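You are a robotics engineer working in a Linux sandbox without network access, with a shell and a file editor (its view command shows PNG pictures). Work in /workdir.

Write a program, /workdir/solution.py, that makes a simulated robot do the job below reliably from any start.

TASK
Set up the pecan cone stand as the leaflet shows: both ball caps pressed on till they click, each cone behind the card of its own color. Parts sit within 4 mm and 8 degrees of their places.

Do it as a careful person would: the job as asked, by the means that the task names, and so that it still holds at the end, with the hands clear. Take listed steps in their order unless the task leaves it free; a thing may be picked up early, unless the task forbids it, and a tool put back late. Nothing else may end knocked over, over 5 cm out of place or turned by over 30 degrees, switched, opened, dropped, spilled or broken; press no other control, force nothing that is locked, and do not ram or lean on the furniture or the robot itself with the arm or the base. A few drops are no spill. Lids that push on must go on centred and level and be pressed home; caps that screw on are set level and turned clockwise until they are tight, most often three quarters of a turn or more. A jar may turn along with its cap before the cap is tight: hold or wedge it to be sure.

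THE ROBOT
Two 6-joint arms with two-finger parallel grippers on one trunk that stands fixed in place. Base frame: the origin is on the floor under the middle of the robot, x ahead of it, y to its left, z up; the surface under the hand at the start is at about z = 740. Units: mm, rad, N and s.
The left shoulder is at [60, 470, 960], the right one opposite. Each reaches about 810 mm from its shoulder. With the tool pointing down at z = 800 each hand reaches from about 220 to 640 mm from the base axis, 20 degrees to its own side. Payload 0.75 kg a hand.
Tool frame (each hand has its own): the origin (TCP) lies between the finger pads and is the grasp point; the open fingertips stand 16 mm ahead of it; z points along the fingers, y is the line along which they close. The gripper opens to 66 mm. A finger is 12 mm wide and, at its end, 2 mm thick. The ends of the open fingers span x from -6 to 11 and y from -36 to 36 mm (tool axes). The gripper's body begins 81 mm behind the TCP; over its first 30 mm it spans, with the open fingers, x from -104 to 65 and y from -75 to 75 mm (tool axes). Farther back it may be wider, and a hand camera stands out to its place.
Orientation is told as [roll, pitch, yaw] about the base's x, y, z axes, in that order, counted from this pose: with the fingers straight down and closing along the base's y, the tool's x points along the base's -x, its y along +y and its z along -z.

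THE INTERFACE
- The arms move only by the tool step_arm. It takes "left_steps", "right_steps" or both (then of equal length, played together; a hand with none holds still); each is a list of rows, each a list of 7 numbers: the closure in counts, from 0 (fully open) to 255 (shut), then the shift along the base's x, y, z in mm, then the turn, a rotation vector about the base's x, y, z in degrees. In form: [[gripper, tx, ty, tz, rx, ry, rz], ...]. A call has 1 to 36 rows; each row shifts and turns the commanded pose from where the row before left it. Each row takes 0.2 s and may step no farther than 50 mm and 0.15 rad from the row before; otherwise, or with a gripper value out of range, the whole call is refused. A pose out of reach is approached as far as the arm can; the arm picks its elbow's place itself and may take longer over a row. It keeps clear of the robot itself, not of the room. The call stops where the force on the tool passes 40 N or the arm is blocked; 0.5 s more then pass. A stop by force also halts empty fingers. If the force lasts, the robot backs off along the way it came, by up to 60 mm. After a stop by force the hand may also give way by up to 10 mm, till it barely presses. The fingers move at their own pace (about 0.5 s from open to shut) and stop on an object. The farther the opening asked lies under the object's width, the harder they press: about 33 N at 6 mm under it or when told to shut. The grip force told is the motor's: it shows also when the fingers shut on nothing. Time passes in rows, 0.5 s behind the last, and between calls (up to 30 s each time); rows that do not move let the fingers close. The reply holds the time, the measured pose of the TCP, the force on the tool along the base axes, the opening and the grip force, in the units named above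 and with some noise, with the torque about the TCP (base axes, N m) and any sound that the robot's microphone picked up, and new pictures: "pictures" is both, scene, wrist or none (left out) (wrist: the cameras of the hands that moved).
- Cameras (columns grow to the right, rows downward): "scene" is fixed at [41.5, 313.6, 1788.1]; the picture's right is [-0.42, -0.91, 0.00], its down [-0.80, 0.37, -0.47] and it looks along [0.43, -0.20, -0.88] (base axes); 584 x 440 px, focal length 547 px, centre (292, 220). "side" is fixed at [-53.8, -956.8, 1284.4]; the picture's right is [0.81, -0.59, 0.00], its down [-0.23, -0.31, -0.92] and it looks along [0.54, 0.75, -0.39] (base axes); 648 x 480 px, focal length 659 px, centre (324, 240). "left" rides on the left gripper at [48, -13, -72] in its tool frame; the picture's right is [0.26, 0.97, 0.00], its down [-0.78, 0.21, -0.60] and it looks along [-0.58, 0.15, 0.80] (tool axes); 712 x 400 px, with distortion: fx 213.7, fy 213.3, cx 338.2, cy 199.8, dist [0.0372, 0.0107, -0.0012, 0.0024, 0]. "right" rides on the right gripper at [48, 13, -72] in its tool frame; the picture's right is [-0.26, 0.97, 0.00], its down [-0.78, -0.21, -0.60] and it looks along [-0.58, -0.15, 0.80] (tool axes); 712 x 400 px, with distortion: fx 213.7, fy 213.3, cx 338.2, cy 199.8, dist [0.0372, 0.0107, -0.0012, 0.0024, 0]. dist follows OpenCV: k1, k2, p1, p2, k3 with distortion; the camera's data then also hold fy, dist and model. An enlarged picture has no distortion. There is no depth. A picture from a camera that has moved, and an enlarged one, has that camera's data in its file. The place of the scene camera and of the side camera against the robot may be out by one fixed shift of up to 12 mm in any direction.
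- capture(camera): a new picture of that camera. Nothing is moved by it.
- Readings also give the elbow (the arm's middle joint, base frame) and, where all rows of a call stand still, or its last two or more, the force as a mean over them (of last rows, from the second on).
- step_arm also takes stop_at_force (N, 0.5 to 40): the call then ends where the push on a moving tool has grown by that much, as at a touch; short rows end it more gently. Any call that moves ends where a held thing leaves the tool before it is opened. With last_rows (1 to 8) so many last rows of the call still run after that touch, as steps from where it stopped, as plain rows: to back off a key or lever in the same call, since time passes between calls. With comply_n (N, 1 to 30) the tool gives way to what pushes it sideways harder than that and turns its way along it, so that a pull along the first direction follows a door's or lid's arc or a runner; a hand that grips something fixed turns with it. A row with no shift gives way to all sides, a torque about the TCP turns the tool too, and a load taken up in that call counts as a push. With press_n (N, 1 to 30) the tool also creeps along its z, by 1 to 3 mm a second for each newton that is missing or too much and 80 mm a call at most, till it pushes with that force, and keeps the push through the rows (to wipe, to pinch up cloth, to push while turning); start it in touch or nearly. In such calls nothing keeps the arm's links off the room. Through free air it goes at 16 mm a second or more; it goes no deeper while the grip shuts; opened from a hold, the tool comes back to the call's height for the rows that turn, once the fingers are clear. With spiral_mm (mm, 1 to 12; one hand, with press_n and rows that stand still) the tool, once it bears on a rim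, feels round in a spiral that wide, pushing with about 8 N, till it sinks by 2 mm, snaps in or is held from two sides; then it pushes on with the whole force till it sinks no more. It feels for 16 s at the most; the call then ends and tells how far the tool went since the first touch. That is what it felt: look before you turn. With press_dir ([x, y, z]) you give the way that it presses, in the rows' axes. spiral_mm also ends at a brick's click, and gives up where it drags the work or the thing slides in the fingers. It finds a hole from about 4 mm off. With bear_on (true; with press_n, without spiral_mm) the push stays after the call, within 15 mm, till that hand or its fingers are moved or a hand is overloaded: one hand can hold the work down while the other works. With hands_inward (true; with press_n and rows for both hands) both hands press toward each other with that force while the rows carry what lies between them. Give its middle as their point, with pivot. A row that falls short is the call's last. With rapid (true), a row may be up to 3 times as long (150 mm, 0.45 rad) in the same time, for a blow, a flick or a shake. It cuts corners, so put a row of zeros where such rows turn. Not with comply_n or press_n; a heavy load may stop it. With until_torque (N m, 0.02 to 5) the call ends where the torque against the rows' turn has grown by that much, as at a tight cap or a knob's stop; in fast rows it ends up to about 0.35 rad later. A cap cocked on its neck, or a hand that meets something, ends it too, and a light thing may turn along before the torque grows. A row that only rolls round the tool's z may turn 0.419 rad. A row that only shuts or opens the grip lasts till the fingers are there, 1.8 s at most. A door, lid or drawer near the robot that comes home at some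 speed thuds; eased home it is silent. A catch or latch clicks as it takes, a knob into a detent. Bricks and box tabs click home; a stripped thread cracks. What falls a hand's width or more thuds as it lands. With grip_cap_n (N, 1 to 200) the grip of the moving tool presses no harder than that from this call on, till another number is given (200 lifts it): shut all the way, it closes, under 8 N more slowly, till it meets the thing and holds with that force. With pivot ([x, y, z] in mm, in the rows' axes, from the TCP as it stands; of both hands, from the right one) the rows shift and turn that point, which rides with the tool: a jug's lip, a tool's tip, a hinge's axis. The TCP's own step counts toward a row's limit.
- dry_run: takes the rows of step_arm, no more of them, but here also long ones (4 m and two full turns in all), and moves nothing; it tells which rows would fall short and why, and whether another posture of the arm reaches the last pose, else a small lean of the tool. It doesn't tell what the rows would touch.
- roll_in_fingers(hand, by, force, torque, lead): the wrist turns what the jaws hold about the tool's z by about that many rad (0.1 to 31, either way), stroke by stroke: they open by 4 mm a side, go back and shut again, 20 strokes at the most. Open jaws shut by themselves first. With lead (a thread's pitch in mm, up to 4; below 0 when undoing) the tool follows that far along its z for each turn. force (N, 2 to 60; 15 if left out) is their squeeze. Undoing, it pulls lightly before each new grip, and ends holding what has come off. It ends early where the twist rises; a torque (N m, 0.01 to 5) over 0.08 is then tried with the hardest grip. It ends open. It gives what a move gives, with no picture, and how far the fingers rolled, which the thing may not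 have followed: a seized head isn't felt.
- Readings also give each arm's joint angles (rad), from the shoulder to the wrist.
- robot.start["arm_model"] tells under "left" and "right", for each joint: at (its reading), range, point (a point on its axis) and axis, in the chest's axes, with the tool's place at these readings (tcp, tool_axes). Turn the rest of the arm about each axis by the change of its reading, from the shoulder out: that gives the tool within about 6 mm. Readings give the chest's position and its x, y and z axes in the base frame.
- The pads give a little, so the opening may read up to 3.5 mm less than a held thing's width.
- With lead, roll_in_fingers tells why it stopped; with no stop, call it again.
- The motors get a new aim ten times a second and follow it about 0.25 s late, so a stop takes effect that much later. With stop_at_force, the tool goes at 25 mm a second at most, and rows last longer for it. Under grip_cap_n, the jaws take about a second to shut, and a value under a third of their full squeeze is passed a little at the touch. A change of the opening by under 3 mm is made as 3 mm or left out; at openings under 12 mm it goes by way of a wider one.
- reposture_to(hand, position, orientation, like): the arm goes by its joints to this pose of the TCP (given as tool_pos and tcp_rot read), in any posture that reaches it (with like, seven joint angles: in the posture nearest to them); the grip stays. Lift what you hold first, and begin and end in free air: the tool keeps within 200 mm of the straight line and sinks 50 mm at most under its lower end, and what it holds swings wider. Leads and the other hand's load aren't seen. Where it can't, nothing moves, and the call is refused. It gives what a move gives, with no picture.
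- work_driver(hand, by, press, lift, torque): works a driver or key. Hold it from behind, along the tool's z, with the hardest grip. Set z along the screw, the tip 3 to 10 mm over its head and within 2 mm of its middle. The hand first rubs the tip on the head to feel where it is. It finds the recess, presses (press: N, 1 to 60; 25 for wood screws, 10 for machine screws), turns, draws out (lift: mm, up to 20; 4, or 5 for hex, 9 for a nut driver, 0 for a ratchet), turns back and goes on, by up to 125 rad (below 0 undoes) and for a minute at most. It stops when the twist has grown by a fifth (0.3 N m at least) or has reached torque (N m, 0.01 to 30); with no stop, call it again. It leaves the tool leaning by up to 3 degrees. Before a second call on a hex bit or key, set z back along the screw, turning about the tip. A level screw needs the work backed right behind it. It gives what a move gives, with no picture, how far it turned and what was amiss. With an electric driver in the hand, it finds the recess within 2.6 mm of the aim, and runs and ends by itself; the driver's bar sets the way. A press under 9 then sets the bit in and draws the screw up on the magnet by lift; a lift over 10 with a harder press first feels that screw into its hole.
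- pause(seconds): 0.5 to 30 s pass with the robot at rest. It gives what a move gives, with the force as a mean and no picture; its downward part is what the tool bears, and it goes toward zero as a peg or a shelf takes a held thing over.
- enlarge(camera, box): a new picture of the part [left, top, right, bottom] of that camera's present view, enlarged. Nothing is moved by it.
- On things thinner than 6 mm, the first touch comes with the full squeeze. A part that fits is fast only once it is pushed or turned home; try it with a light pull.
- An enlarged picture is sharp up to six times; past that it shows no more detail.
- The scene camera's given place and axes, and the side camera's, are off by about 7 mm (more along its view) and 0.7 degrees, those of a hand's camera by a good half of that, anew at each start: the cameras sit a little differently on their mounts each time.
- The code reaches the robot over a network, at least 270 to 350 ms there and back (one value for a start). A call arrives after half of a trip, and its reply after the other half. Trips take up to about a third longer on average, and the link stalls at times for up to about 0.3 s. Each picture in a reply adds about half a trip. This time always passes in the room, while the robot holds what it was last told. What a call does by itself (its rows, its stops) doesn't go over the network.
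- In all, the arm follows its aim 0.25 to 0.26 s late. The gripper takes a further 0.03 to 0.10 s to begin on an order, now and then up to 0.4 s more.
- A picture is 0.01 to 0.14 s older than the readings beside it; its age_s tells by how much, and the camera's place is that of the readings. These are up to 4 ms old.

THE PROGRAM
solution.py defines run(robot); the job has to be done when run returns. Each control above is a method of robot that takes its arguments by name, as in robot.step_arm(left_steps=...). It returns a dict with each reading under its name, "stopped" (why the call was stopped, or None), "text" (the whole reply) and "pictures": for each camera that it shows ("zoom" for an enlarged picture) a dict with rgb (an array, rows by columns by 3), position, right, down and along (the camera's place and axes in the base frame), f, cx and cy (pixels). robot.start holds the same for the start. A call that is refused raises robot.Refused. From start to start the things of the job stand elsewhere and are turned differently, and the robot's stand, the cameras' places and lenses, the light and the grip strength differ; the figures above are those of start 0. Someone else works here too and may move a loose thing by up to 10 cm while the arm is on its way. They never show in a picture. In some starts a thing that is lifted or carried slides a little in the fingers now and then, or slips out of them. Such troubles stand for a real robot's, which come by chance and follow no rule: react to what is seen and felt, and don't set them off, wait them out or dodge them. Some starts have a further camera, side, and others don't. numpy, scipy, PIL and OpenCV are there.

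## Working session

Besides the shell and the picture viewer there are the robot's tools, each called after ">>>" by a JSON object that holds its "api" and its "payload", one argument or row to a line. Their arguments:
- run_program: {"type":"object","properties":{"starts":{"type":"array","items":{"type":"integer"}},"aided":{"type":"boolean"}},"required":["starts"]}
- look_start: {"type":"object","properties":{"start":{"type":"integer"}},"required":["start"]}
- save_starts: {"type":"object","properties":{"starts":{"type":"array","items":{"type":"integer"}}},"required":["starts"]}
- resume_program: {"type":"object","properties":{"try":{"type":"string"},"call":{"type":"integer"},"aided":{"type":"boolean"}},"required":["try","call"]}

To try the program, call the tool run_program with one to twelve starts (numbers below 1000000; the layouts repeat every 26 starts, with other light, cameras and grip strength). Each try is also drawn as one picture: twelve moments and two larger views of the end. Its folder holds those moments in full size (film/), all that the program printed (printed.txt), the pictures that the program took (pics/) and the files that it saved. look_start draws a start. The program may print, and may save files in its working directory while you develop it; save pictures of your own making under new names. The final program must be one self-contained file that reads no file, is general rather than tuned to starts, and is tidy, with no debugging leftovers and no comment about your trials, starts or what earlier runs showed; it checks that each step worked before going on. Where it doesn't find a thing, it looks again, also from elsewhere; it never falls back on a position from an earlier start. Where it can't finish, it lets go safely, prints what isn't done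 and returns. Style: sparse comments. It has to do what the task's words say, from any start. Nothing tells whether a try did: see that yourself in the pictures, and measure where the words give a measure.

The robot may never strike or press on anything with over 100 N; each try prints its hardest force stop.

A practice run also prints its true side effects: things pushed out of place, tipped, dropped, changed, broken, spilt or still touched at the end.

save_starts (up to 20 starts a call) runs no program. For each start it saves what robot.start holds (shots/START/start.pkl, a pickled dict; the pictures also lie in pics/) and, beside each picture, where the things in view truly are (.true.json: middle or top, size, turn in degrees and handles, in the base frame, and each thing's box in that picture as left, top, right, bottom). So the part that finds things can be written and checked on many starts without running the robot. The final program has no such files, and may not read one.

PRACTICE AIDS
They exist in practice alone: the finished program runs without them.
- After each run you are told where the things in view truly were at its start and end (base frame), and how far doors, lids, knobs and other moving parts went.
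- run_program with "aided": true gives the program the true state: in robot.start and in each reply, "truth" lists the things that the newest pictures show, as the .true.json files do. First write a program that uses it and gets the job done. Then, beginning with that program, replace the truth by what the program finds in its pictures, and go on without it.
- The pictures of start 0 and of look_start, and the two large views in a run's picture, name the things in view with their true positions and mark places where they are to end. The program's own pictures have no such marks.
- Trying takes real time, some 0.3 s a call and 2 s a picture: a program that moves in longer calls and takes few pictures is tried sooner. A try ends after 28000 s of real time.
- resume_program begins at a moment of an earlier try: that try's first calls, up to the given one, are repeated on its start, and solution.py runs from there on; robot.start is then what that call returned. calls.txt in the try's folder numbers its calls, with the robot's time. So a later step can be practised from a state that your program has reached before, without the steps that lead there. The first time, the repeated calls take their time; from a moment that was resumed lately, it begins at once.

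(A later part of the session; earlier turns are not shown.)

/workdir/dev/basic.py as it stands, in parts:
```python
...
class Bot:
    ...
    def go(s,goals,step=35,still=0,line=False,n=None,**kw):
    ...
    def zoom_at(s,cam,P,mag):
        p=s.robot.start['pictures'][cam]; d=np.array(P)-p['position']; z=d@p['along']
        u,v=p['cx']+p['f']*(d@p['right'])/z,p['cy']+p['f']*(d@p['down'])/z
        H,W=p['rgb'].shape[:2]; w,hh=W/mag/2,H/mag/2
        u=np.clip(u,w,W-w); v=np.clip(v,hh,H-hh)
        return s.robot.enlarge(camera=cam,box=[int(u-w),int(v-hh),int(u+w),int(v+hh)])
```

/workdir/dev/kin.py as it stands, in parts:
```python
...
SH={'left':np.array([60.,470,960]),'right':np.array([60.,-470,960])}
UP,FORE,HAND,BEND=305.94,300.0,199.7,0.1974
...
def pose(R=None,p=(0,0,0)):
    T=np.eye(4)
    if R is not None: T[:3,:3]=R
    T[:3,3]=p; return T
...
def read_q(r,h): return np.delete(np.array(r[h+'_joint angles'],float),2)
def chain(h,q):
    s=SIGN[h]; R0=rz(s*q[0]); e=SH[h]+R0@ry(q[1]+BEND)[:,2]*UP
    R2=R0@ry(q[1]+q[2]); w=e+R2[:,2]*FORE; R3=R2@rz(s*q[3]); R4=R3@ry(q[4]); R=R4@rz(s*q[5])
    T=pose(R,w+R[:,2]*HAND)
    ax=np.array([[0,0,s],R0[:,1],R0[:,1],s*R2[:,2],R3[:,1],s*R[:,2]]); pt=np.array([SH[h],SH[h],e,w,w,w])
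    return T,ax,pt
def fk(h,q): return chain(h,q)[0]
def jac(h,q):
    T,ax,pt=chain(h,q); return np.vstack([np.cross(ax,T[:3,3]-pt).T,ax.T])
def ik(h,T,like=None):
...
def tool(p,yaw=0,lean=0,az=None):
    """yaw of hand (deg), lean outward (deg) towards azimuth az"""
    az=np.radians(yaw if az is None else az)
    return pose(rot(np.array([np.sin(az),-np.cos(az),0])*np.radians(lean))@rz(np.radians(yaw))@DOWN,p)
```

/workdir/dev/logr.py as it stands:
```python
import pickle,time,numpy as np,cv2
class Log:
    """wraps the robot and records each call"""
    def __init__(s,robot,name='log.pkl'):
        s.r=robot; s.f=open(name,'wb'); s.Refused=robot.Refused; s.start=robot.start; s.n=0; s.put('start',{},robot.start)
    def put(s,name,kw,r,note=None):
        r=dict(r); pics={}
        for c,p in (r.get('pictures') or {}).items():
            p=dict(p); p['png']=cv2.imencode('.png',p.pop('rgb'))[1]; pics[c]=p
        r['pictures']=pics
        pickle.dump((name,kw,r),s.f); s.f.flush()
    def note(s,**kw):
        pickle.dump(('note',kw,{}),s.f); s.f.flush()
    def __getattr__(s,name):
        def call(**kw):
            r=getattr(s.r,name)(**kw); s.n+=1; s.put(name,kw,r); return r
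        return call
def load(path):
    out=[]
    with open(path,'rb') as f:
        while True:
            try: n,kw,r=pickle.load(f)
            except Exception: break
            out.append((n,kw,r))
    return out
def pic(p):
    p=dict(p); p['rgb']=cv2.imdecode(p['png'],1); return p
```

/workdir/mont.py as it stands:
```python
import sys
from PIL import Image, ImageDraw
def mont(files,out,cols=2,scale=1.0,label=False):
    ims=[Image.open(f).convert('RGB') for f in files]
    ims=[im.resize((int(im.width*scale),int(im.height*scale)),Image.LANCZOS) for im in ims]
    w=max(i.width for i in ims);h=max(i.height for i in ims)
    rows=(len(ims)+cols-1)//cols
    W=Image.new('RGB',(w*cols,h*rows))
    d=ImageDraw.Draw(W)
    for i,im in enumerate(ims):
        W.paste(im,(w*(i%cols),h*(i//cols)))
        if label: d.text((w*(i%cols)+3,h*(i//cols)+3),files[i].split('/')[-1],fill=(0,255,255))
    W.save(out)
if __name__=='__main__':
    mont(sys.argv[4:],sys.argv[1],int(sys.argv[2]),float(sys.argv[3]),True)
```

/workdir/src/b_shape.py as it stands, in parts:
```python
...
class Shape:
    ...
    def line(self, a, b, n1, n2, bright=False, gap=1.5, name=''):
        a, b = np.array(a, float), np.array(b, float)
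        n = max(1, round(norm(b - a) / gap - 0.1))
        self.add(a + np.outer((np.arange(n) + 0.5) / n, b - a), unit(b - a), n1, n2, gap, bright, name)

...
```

```bash
cd /workdir
cat > solution.py <<'E'
import sys; sys.path.insert(0,'/workdir/dev')
from basic import *; from logr import Log
def run(robot):
    robot=Log(robot); b=Bot(robot)
    rng=np.random.default_rng(1)
    for g in (0,100,180,255,0):
        b.grip={'left':g,'right':g}
        b.go(dict(b.cmd),n=1,still=3)
        if g or robot.n<3:
            for h in ('left','right'):
                robot.enlarge(camera=h,box=[0,0,712,400]); robot.enlarge(camera=h,box=[218,100,458,235])
    for i in range(22):
        while True:
            TL=tool([rng.uniform(300,520),rng.uniform(120,330),rng.uniform(860,1020)],rng.uniform(-140,60),rng.uniform(-15,60),rng.uniform(-70,-10))
            TR=tool([rng.uniform(300,560),rng.uniform(-450,-150),rng.uniform(940,1020)],rng.uniform(-60,140),rng.uniform(-15,60),rng.uniform(10,70))
            qs=ik('left',TL),ik('right',TR)
            if all(q is not None and q[2]>0.5 and abs(q[5])<2 and q[4]>0.4 for q in qs) and np.linalg.norm(TL[:3,3]-TR[:3,3])>380: break
        b.go({'left':TL,'right':TR},still=3)
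        for k in range(3):
            G={h:fk(h,ik(h,b.cmd[h])+rng.normal(size=6)*[.008,.012,.012,.02,.02,.02]) for h in SH}
            b.go(G,n=1,still=3)
    b.go({'left':tool([330,330,1000],-20)})
    for g in (0,255):
        b.grip['right']=g
        for yaw in (-30,15,60,105,150) if g==0 else (150,105,60,15,-30):
            b.go({'right':tool([400,-350,960],yaw)},still=2)
            b.zoom_at('side',[400,-350,1040],1.5)
E
```

```text
(no output)
```

>>> {"api": "run_program", "payload": {
  "starts": [0]
}}

```text
start 0: the program ran to its end; ended at 270 s after 130 calls; force stops 0; side effects: none; picture: runs/007_start0/film.png
truly, at the start (base frame, mm): stand base middle [592.0, 70.0, 748.0], turned -85.0 degrees; end board middle [510.0, -123.0, 812.0], turned -86.0 degrees; cone shelf middle [355.0, 70.0, 745.0], turned -90.0 degrees; sign post middle [558.0, -220.0, 788.0], turned -86.0 degrees; end board middle [513.0, -173.0, 812.0], turned -86.0 degrees; cone shelf middle [441.0, 55.0, 745.0], turned -92.0 degrees; sign post middle [474.0, -225.0, 788.0], turned -86.0 degrees; sign board middle [516.0, -409.0, 762.0], turned -164.0 degrees; red pecan cone middle [455.0, 255.0, 753.0], turned -90.0 degrees; red pecan cone middle [615.0, 331.0, 753.0], turned -90.0 degrees; red flavor card middle [524.0, -286.0, 766.0], turned -86.0 degrees; green pecan cone middle [455.0, 331.0, 753.0], turned -90.0 degrees; green pecan cone middle [615.0, 407.0, 753.0], turned -90.0 degrees; green flavor card middle [572.0, -283.0, 766.0], turned -86.0 degrees; blue pecan cone middle [455.0, 407.0, 753.0], turned -90.0 degrees; blue pecan cone middle [615.0, 255.0, 753.0], turned -90.0 degrees
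truly, at the end (base frame, mm): stand base middle [592.0, 70.0, 748.0], turned -85.0 degrees; end board middle [510.0, -123.0, 812.0], turned -86.0 degrees; cone shelf middle [355.0, 70.0, 745.0], turned -90.0 degrees; sign post middle [558.0, -220.0, 788.0], turned -86.0 degrees; end board middle [513.0, -173.0, 812.0], turned -86.0 degrees; cone shelf middle [441.0, 55.0, 745.0], turned -92.0 degrees; sign post middle [474.0, -225.0, 788.0], turned -86.0 degrees; sign board middle [516.0, -409.0, 762.0], turned -164.0 degrees; red pecan cone middle [455.0, 255.0, 753.0], turned -90.0 degrees; red pecan cone middle [615.0, 331.0, 753.0], turned -90.0 degrees; red flavor card middle [524.0, -286.0, 766.0], turned -86.0 degrees; green pecan cone middle [455.0, 331.0, 753.0], turned -90.0 degrees; green pecan cone middle [615.0, 407.0, 753.0], turned -90.0 degrees; green flavor card middle [572.0, -283.0, 766.0], turned -86.0 degrees; blue pecan cone middle [455.0, 407.0, 753.0], turned -90.0 degrees; blue pecan cone middle [615.0, 255.0, 753.0], turned -90.0 degrees
```

```bash
cd /workdir; cat > /tmp/id.py <<'E'
import sys,pickle; sys.path.insert(0,'/workdir/dev')
from kin import *; from logr import *
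from scipy.optimize import least_squares
from PIL import Image, ImageDraw
np.set_printoptions(precision=3,suppress=True,linewidth=160)
def gbasis(h,q):
    T,ax,pt=chain(h,q); e,w=pt[2],pt[3]; R=T[:3,:3]; dn=np.array([0,0,-9.81])
    def lev(j,v): 
        t=np.zeros(6); t[:j+1]=ax[:j+1]@np.cross(v,dn); return t
    return np.array([lev(1,(e-SH[h])/UP),lev(2,(w-e)/FORE),lev(5,R[:,2]),lev(5,R[:,0])]).T
L=load('runs/007_start0/log.pkl')
im=Image.new('RGB',(1500,1000),'white'); d=ImageDraw.Draw(im)
for hi,h in enumerate(SH):
    S=[];pq=read_q(L[0][2],h)
    for i,(n,kw,r) in enumerate(L):
        if n=='step_arm':
            q=read_q(r,h)
            if L[i+1][0]=='note' and h+'_mean force' in r: S.append((q,pq,L[i+1][1]['cmd'][h],np.r_[np.array(r[h+'_mean force'])/1000,r[h+'_moment']],len(kw.get(h+'_steps',[]))))
            pq=q
    S=S[5:5+88]
    Q=np.array([s[0] for s in S]); G=np.array([gbasis(h,q) for q in Q]); TAU=np.array([jac(h,s[0]).T@s[3] for s in S]); DQ=Q-np.array([s[1] for s in S])
    def res(x):
        QC=np.array([ik(h,pose(s[2][:3,:3],s[2][:3,3]+x[:3]),s[0]) for s in S])
        return (QC-Q)-(-G@x[3:7]-TAU)/x[7:13]
    s=least_squares(lambda x:(res(x)*[1,1,1,.2,.4,.2]).ravel()*1000,np.r_[0,0,0,.5,.3,.08,-.01,43,265,227,10,37,10],loss='soft_l1')
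    x=s.x; print(h,'cmd off',x[:3],'mass',x[3:7],'kp',x[7:13],'res mrad',res(x).std(0)*1000)
    QC=np.array([ik(h,pose(s[2][:3,:3],s[2][:3,3]+x[:3]),s[0]) for s in S]); LAG=QC-Q+(G@x[3:7])/x[7:13]
    for j in range(6):
        ox,oy=250*j+125,500*hi+125
        for row,(xs,sx) in enumerate(((np.clip(DQ[:,j],-.05,.05),2200),(TAU[:,j]/x[7+j],4000))):
            d.line([ox-120,oy+250*row,ox+120,oy+250*row],fill='gray'); d.line([ox,oy-120+250*row,ox,oy+120+250*row],fill='gray')
            for k in (-20,-10,10,20): d.line([ox-3,oy+250*row-k*4,ox+3,oy+250*row-k*4],fill='gray')
            for a,b,ss in zip(xs,LAG[:,j],S): d.ellipse([ox+a*sx-2,oy+250*row-b*4000-2,ox+a*sx+2,oy+250*row-b*4000+2],fill='red' if ss[4]>4 else 'blue')
    pickle.dump((Q,QC,G,TAU,DQ,LAG,x),open(f'/tmp/id_{h}.pkl','wb'))
im.save('/tmp/a.png')
P=[pic(r['pictures']['zoom']) for n,kw,r in L if n=='enlarge']
for i,p in enumerate(P): Image.fromarray(p['rgb']).save(f'/tmp/z{i:02d}.png')
print(len(P),[r['left_gripper_width'] for n,kw,r in L if n=='step_arm'][:5])
E
python3 /tmp/id.py
```

```text
left cmd off [ 2.035 -0.738 -1.541] mass [-0.083  0.285  0.093  0.045] kp [     181.036      193.912      367.942      105.381     1099.646 12318595.557] res mrad [3.544 7.455 3.876 4.426 5.728 5.916]
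right cmd off [ 2.2   -0.893  1.209] mass [-0.119  0.361 -0.055 -0.073] kp [21858.3     203.914   374.492    62.102   847.153 18531.224] res mrad [ 4.94   7.826  5.497  6.121  7.348 12.002]
26 [65.9, 40.1, 19.0, 0.0, 65.9]
```

View /tmp/a.png

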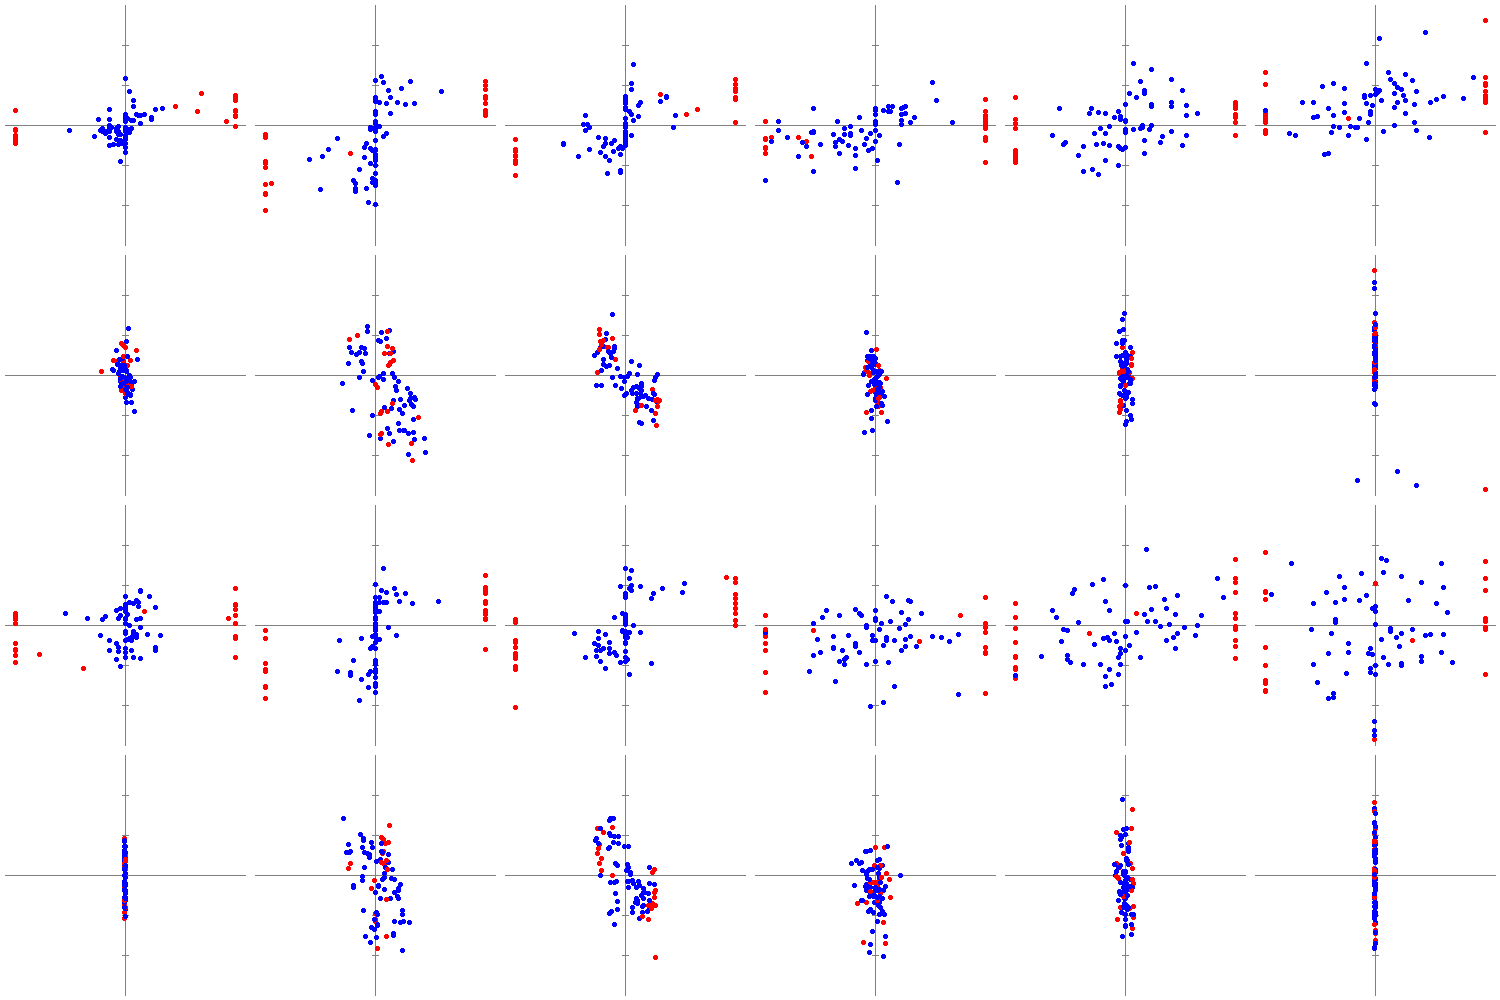

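```bash
cd /workdir; cat > /tmp/id2.py <<'E'
exec(open('/tmp/id.py').read().split("im=Image.new")[0])
im=Image.new('RGB',(1500,1000),'white'); d=ImageDraw.Draw(im)
for hi,h in enumerate(SH):
    S=[];pq=read_q(L[0][2],h)
    for i,(n,kw,r) in enumerate(L):
        if n=='step_arm':
            q=read_q(r,h)
            if L[i+1][0]=='note' and h+'_mean force' in r: S.append((q,pq,L[i+1][1]['cmd'][h],np.r_[np.array(r[h+'_mean force'])/1000,r[h+'_moment']],len(kw.get(h+'_steps',[]))))
            pq=q
    S=S[5:5+88]
    Q=np.array([s[0] for s in S]); G=np.array([gbasis(h,q) for q in Q]); TAU=np.array([jac(h,s[0]).T@s[3] for s in S]); DQ=Q-np.array([s[1] for s in S])
    QCf=lambda x:np.array([ik(h,pose(s[2][:3,:3]@rot(x[13:16]),s[2][:3,3]+x[:3]),s[0]) for s in S])
    def res(x): return (QCf(x)-Q)-(-G@x[3:7]-TAU)*x[7:13]/1000
    s=least_squares(lambda x:(res(x)*[1,1,1,.4,.4,.4]).ravel()*1000,np.r_[0,0,0,.5,.3,.08,-.01,1000/np.array([43,265,227,10,37,10]),0,0,0],loss='soft_l1',x_scale='jac')
    x=s.x; print(h,'cmd off',x[:3],x[13:],'mass',x[3:7],'kp',1000/x[7:13],'res mrad',res(x).std(0)*1000)
    QC=QCf(x); LAG=QC-Q+(G@x[3:7])*x[7:13]/1000; R=res(x)
    for j in range(6):
        ox,oy=250*j+125,500*hi+125
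        for row,(xs,sx,Y) in enumerate(((np.clip(DQ[:,j],-.05,.05),2200,LAG),(np.arange(88)-44,2.6,R))):
            d.line([ox-120,oy+250*row,ox+120,oy+250*row],fill='gray'); d.line([ox,oy-120+250*row,ox,oy+120+250*row],fill='gray')
            for k in (-20,-10,10,20): d.line([ox-3,oy+250*row-k*4,ox+3,oy+250*row-k*4],fill='gray')
            for a,b,ss in zip(xs,Y[:,j],S): d.ellipse([ox+a*sx-2,oy+250*row-b*4000-2,ox+a*sx+2,oy+250*row-b*4000+2],fill='red' if ss[4]>4 else 'blue')
    pickle.dump((Q,QC,G,TAU,DQ,LAG,x),open(f'/tmp/id_{h}.pkl','wb'))
    if hi==0:
        for k in range(12,28): print((QC-Q)[k]*1000,DQ[k]*1000,TAU[k])
im.save('/tmp/a.png')
E
python3 /tmp/id2.py
```

```text
left cmd off [ 2.089 -1.146 -0.843] [ 0.001 -0.003  0.004] mass [-0.069  0.269  0.094  0.005] kp [  163.738   188.804   356.788    75.333  1268.848 -1616.801] res mrad [3.18  7.438 3.919 4.118 5.196 5.288]
[  3.261 -20.858   1.603   9.735  -6.918  -5.644] [  84. -302.  496.  223. -278. -274.] [-0.511  0.3   -2.296  0.052 -1.377 -0.037]
[  2.217 -17.911  -9.543   6.174  -0.201  -0.443] [  5.  -1.   0.  61.  11. -28.] [-0.274  0.919 -0.858 -0.109 -1.049 -0.079]
[  5.808 -20.408  -8.856   1.781  -4.235   1.892] [  4. -30.   0. -28.  26.   1.] [-0.37   1.183 -0.09  -0.097 -0.738  0.016]
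[  0.503 -16.695 -14.973   4.359 -11.617   0.769] [  0.  -4.  -9.  35. -12.  -5.] [ 0.073  1.736  1.148 -0.279  0.14  -0.056]
[ 3.512 -0.28  -1.203 -5.883  0.892  5.303] [  33.   62.   33. -440.  230.  758.] [-0.089 -0.862 -0.832  0.095 -0.24   0.052]
[ -5.621  -9.164  -2.871   2.311  -0.126 -12.168] [  0.   0.   6.   0.  -7. -23.] [ 0.013 -0.569 -1.7    0.173 -0.649  0.076]
[ -0.903 -11.318  -0.51   -0.872   3.197  -5.147] [ -4.   0.   0. -29.  33. -19.] [-0.017 -0.127 -1.22   0.114 -0.886  0.043]
[  1.036 -20.243   0.688   0.754  -4.295  -1.664] [  0.   0.   7. -11. -10.  -2.] [-0.117 -0.12  -2.485  0.064 -1.473  0.068]
[  2.939   0.576 -19.187  -7.186  -0.902  -2.81 ] [ 131.  382. -555.  -29.  -82. -218.] [-0.379  0.621  2.877  0.096  1.926  0.112]
[ -2.865  -1.122 -17.765   1.157   6.677   0.335] [  0.  12.  -2. -44.   5.  14.] [-0.171  0.537  2.597  0.113  1.49   0.017]
[ -1.245 -17.822 -18.384  -7.393   5.578   0.291] [-7.  0. -2. -9. 21.  3.] [-0.043  1.448  1.314  0.211  0.244  0.082]
[ -0.714 -24.918 -11.236  -4.95   -5.532   2.991] [ -3.   0.  -9. -12.  -3.   0.] [-0.105  1.64   1.405  0.197  0.478  0.077]
[  1.853  -5.205 -15.006   3.348   7.808  -3.249] [ 108.  188. -295.  166.  322. -577.] [ 0.103  0.891  3.198 -0.184  2.081 -0.047]
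[ -1.208 -11.792  -8.692  -5.978  -4.878   0.244] [  0.   4. -19.  -9.   9. -14.] [-0.031  1.     2.977  0.038  2.075  0.018]
[ -1.463 -11.024   6.432  -4.604   0.442  -2.919] [  0.   5.   4. -47.   0. -19.] [ 0.18  -1.564 -1.182  0.191 -0.305  0.075]
[ -0.781 -17.741  -1.775  -2.626  -0.387   7.86 ] [ -7.   0.  19.  -2. -33.   6.] [ 0.198 -1.067 -2.224  0.108 -1.184 -0.007]
right cmd off [ 1.648 -0.402 -2.105] [-0.008  0.01   0.002] mass [ 0.004  0.254  0.064 -0.01 ] kp [ 734.92   262.007  336.849  101.671 1155.354   35.781] res mrad [2.745 7.307 3.672 3.453 4.311 3.836]
```

View /tmp/a.png

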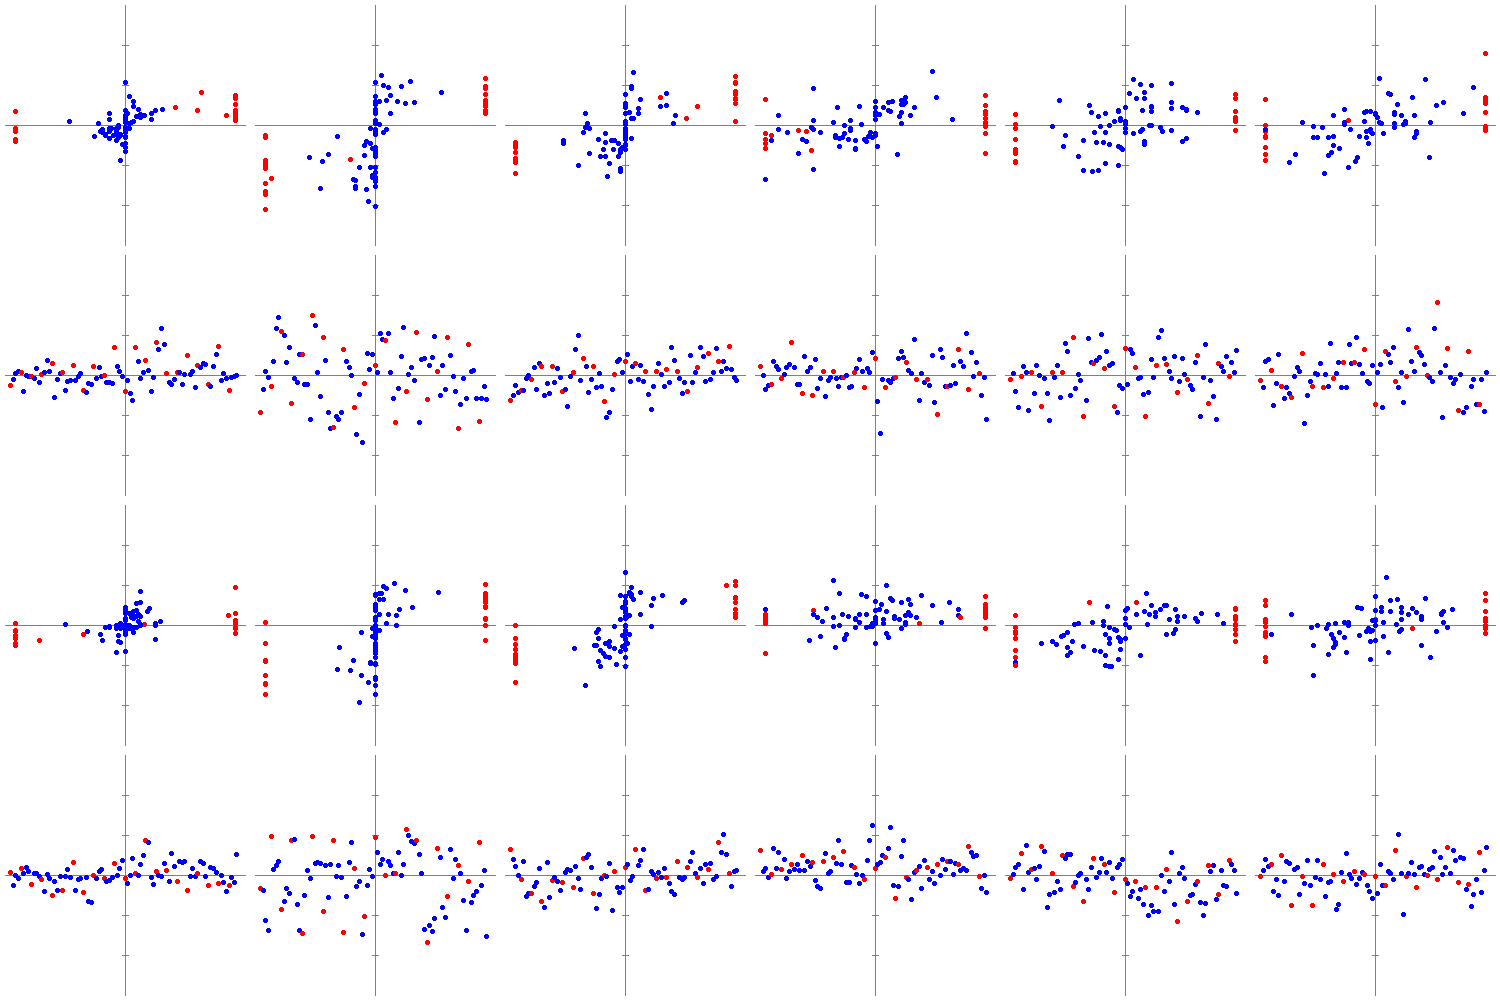

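```bash
cd /workdir; cat > solution.py <<'E'
import sys; sys.path.insert(0,'/workdir/dev')
from basic import *; from logr import Log
def run(robot):
    robot=Log(robot); b=Bot(robot); h='right'
    b.go({h:tool([560,-470,900],0,10)},still=2)
    def st(tag,rows,**kw):
        r=robot.step_arm(right_steps=[[0]+list(x)+[0]*(6-len(x)) for x in rows],**kw); robot.note(tag=tag); return r
    for i in range(10): st('zero',[[0,0,0]])
    for i in range(16): st('tiny',[[0,0,0.02*(-1)**i]])
    for i in range(6): robot.pause(seconds=3); robot.note(tag='pause')
    for i in range(16): st('y10',[[0,10*(-1)**i,0]])
    for i in range(12): st('y10slow',[[0,1*(-1)**i,0]]*10)
    for i in range(16): st('down',[[0,0,-1.5]])
    for i in range(12): st('z20',[[0,0,20*(-1)**i]])
    for i in range(10): st('y.5',[[0,.5,0]])
    for i in range(10): st('y-.5',[[0,-.5,0]])
    for i in range(8): st('rz',[[0,0,0,0,0,3*(-1)**i]])
E
cat > /tmp/t.py <<'E'
import sys,glob; sys.path.insert(0,'/workdir/dev')
from logr import *; from kin import *
L=load(sorted(glob.glob('runs/*/log.pkl'))[-1]); h='right'
last=None
for i,(n,kw,r) in enumerate(L):
    if n=='note' and 'tag' in kw:
        r=L[i-1][2]
        if kw['tag']!=last: print('\n'+kw['tag']); last=kw['tag']
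        print('%.1f %.1f %.1f'%tuple(np.array(r[h+'_tool_pos'])-[560,-470,900]),'%d %d %d'%tuple(np.round(np.array(r[h+'_tcp_rot'])*1000-[0,-175,0])),end=' | ')
E
```

```text
(no output)
```

>>> {"api": "run_program", "payload": {
  "starts": [0]
}}

```text
start 0: the program ran to its end; ended at 162 s after 117 calls; force stops 0; side effects: none; picture: runs/008_start0/film.png
truly, at the start (base frame, mm): stand base middle [592.0, 70.0, 748.0], turned -85.0 degrees; end board middle [510.0, -123.0, 812.0], turned -86.0 degrees; cone shelf middle [355.0, 70.0, 745.0], turned -90.0 degrees; sign post middle [558.0, -220.0, 788.0], turned -86.0 degrees; end board middle [513.0, -173.0, 812.0], turned -86.0 degrees; cone shelf middle [441.0, 55.0, 745.0], turned -92.0 degrees; sign post middle [474.0, -225.0, 788.0], turned -86.0 degrees; sign board middle [516.0, -409.0, 762.0], turned -164.0 degrees; red pecan cone middle [455.0, 255.0, 753.0], turned -90.0 degrees; red pecan cone middle [615.0, 331.0, 753.0], turned -90.0 degrees; red flavor card middle [524.0, -286.0, 766.0], turned -86.0 degrees; green pecan cone middle [455.0, 331.0, 753.0], turned -90.0 degrees; green pecan cone middle [615.0, 407.0, 753.0], turned -90.0 degrees; green flavor card middle [572.0, -283.0, 766.0], turned -86.0 degrees; blue pecan cone middle [455.0, 407.0, 753.0], turned -90.0 degrees; blue pecan cone middle [615.0, 255.0, 753.0], turned -90.0 degrees
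truly, at the end (base frame, mm): stand base middle [592.0, 70.0, 748.0], turned -85.0 degrees; end board middle [510.0, -123.0, 812.0], turned -86.0 degrees; cone shelf middle [355.0, 70.0, 745.0], turned -90.0 degrees; sign post middle [558.0, -220.0, 788.0], turned -86.0 degrees; end board middle [513.0, -173.0, 812.0], turned -86.0 degrees; cone shelf middle [441.0, 55.0, 745.0], turned -92.0 degrees; sign post middle [474.0, -225.0, 788.0], turned -86.0 degrees; sign board middle [516.0, -409.0, 762.0], turned -164.0 degrees; red pecan cone middle [455.0, 255.0, 753.0], turned -90.0 degrees; red pecan cone middle [615.0, 331.0, 753.0], turned -90.0 degrees; red flavor card middle [524.0, -286.0, 766.0], turned -86.0 degrees; green pecan cone middle [455.0, 331.0, 753.0], turned -90.0 degrees; green pecan cone middle [615.0, 407.0, 753.0], turned -90.0 degrees; green flavor card middle [572.0, -283.0, 766.0], turned -86.0 degrees; blue pecan cone middle [455.0, 407.0, 753.0], turned -90.0 degrees; blue pecan cone middle [615.0, 255.0, 753.0], turned -90.0 degrees
```

```bash
cd /workdir; python3 /tmp/t.py; python3 mont.py /tmp/a.png 2 1.2 /tmp/z0[0-1].png /tmp/z0[2-3].png /tmp/z1[2-5].png;  python3 mont.py /tmp/b.png 4 0.7 /tmp/z1[6-9].png /tmp/z2[0-5].png
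```

```text
zero
-4.5 0.8 -10.6 4 35 2 | -4.3 0.8 -10.5 4 35 2 | -4.4 0.9 -10.6 4 35 2 | -4.2 0.9 -10.5 4 35 2 | -4.1 0.9 -10.5 3 34 2 | -3.9 0.9 -10.5 3 34 2 | -3.8 0.8 -10.4 3 34 2 | -3.7 0.8 -10.4 3 34 2 | -3.6 0.8 -10.4 3 34 0 | -3.5 0.8 -10.4 3 34 0 | 
tiny
-3.4 0.7 -10.5 3 32 0 | -3.3 0.7 -10.5 3 32 0 | -3.0 0.8 -10.4 3 32 0 | -2.9 0.8 -10.4 3 32 0 | -2.9 0.8 -10.5 3 32 0 | -2.8 0.8 -10.5 3 32 0 | -2.8 0.8 -10.5 3 32 0 | -2.7 0.8 -10.5 3 32 0 | -2.7 0.8 -10.6 3 32 0 | -2.7 0.8 -10.6 3 32 0 | -2.6 0.8 -10.7 3 32 0 | -2.6 0.8 -10.7 3 32 0 | -2.6 0.8 -10.7 3 32 0 | -2.6 0.8 -10.8 3 32 0 | -2.5 0.8 -10.8 3 32 0 | -2.5 0.8 -10.9 3 32 0 | 
pause
-2.6 0.7 -11.2 3 32 0 | -2.5 0.7 -11.4 3 32 0 | -2.5 0.7 -11.5 3 32 0 | -2.5 0.7 -11.6 3 34 0 | -2.4 0.9 -11.7 3 34 0 | -2.4 0.9 -11.8 3 34 0 | 
y10
-2.6 9.5 -11.8 5 34 0 | -2.4 -0.1 -11.8 3 34 -3 | -2.5 8.5 -11.8 5 34 0 | -2.4 -0.8 -11.6 4 34 -4 | -3.0 9.1 -11.5 5 35 0 | -2.8 -0.9 -11.6 4 35 -3 | -2.6 8.9 -11.3 5 35 0 | -2.5 0.2 -11.5 3 35 -3 | -2.5 9.1 -11.3 5 36 0 | -2.3 -0.2 -11.5 4 36 -3 | -2.5 9.2 -11.8 5 36 0 | -2.3 -0.1 -11.7 4 36 -4 | -2.4 8.9 -11.7 5 35 0 | -2.5 -0.4 -11.5 4 35 -3 | -2.8 9.3 -11.7 5 35 0 | -2.8 -0.1 -12.1 4 35 -4 | 
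y10slow
-2.9 8.0 -11.9 6 35 -2 | -2.5 -0.3 -11.9 4 35 -2 | -2.6 7.5 -11.7 6 35 -4 | -2.6 0.1 -11.5 4 34 -2 | -2.3 7.8 -11.7 6 35 -2 | -2.7 0.2 -11.6 4 35 -2 | -2.3 7.5 -11.6 6 35 -2 | -2.5 -0.2 -11.5 4 35 -2 | -2.3 8.4 -11.5 6 35 -2 | -2.4 0.0 -11.6 4 35 -2 | -2.2 7.8 -11.5 6 35 -2 | -2.4 -0.1 -11.5 4 35 -2 | 
down
-2.4 -0.1 -11.5 4 35 -2 | -1.9 -0.2 -11.5 3 32 -2 | -0.6 -0.3 -11.5 4 27 -2 | -0.3 -0.1 -12.6 4 23 -2 | -0.2 -0.3 -13.9 4 23 -2 | -0.1 -0.3 -14.3 4 23 -2 | -0.1 0.0 -16.0 5 21 -2 | 0.3 0.3 -17.5 5 19 -2 | -0.5 0.0 -19.0 5 21 -2 | -0.2 0.0 -20.1 5 19 -2 | -0.2 0.1 -21.6 5 19 -2 | 0.2 0.2 -22.7 7 20 -2 | -0.6 0.0 -25.2 7 20 -2 | -0.3 -0.1 -26.4 7 20 -2 | -0.4 0.0 -28.0 7 20 -2 | -0.3 0.0 -29.4 7 21 -2 | 
z20
-7.1 0.3 -27.5 7 56 -2 | -0.7 0.0 -28.8 7 22 -2 | -5.7 0.1 -26.7 7 53 -1 | -0.6 -0.4 -29.0 7 21 -1 | -5.6 0.1 -26.5 7 53 -2 | -0.8 0.0 -29.6 7 21 -2 | -5.8 0.1 -26.9 7 55 -2 | -0.5 -0.1 -29.6 7 21 -2 | -5.6 0.0 -27.3 7 54 -2 | -1.1 0.0 -29.8 7 23 -2 | -6.6 0.3 -27.8 7 56 -2 | -2.0 -0.1 -30.6 7 25 -3 | 
y.5
-2.0 -0.1 -30.9 7 23 -3 | -2.0 0.0 -31.0 7 25 -3 | -2.1 0.1 -31.1 7 25 -3 | -2.2 0.1 -31.3 7 25 -3 | -2.2 0.3 -31.5 7 25 -3 | -2.3 0.1 -31.8 7 25 -3 | -2.6 0.2 -32.4 7 26 -3 | -2.6 1.6 -32.3 7 26 -3 | -2.6 1.8 -32.4 7 26 -3 | -2.4 2.6 -32.8 7 26 -3 | 
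y-.5
-2.4 2.6 -32.8 7 26 -3 | -2.3 2.6 -32.9 7 28 -4 | -2.3 2.6 -33.0 7 26 -4 | -2.4 2.6 -33.1 7 28 -4 | -2.4 2.6 -33.2 7 28 -4 | -2.4 2.2 -33.3 7 28 -2 | -2.6 1.9 -33.2 7 28 -2 | -2.6 1.4 -33.3 7 28 -2 | -2.7 1.4 -33.4 7 28 -2 | -2.6 0.4 -33.4 7 28 -2 | 
rz
-2.5 -0.6 -33.6 5 28 49 | -2.6 -1.2 -33.9 9 28 3 | -2.5 -0.3 -33.9 7 28 49 | -2.5 -1.4 -34.0 9 28 5 | -2.6 -0.2 -34.1 9 27 49 | -2.5 -1.3 -34.3 11 28 -3 | -2.6 -0.1 -34.3 9 29 49 | -2.7 -1.7 -34.2 10 28 -4 | 
```

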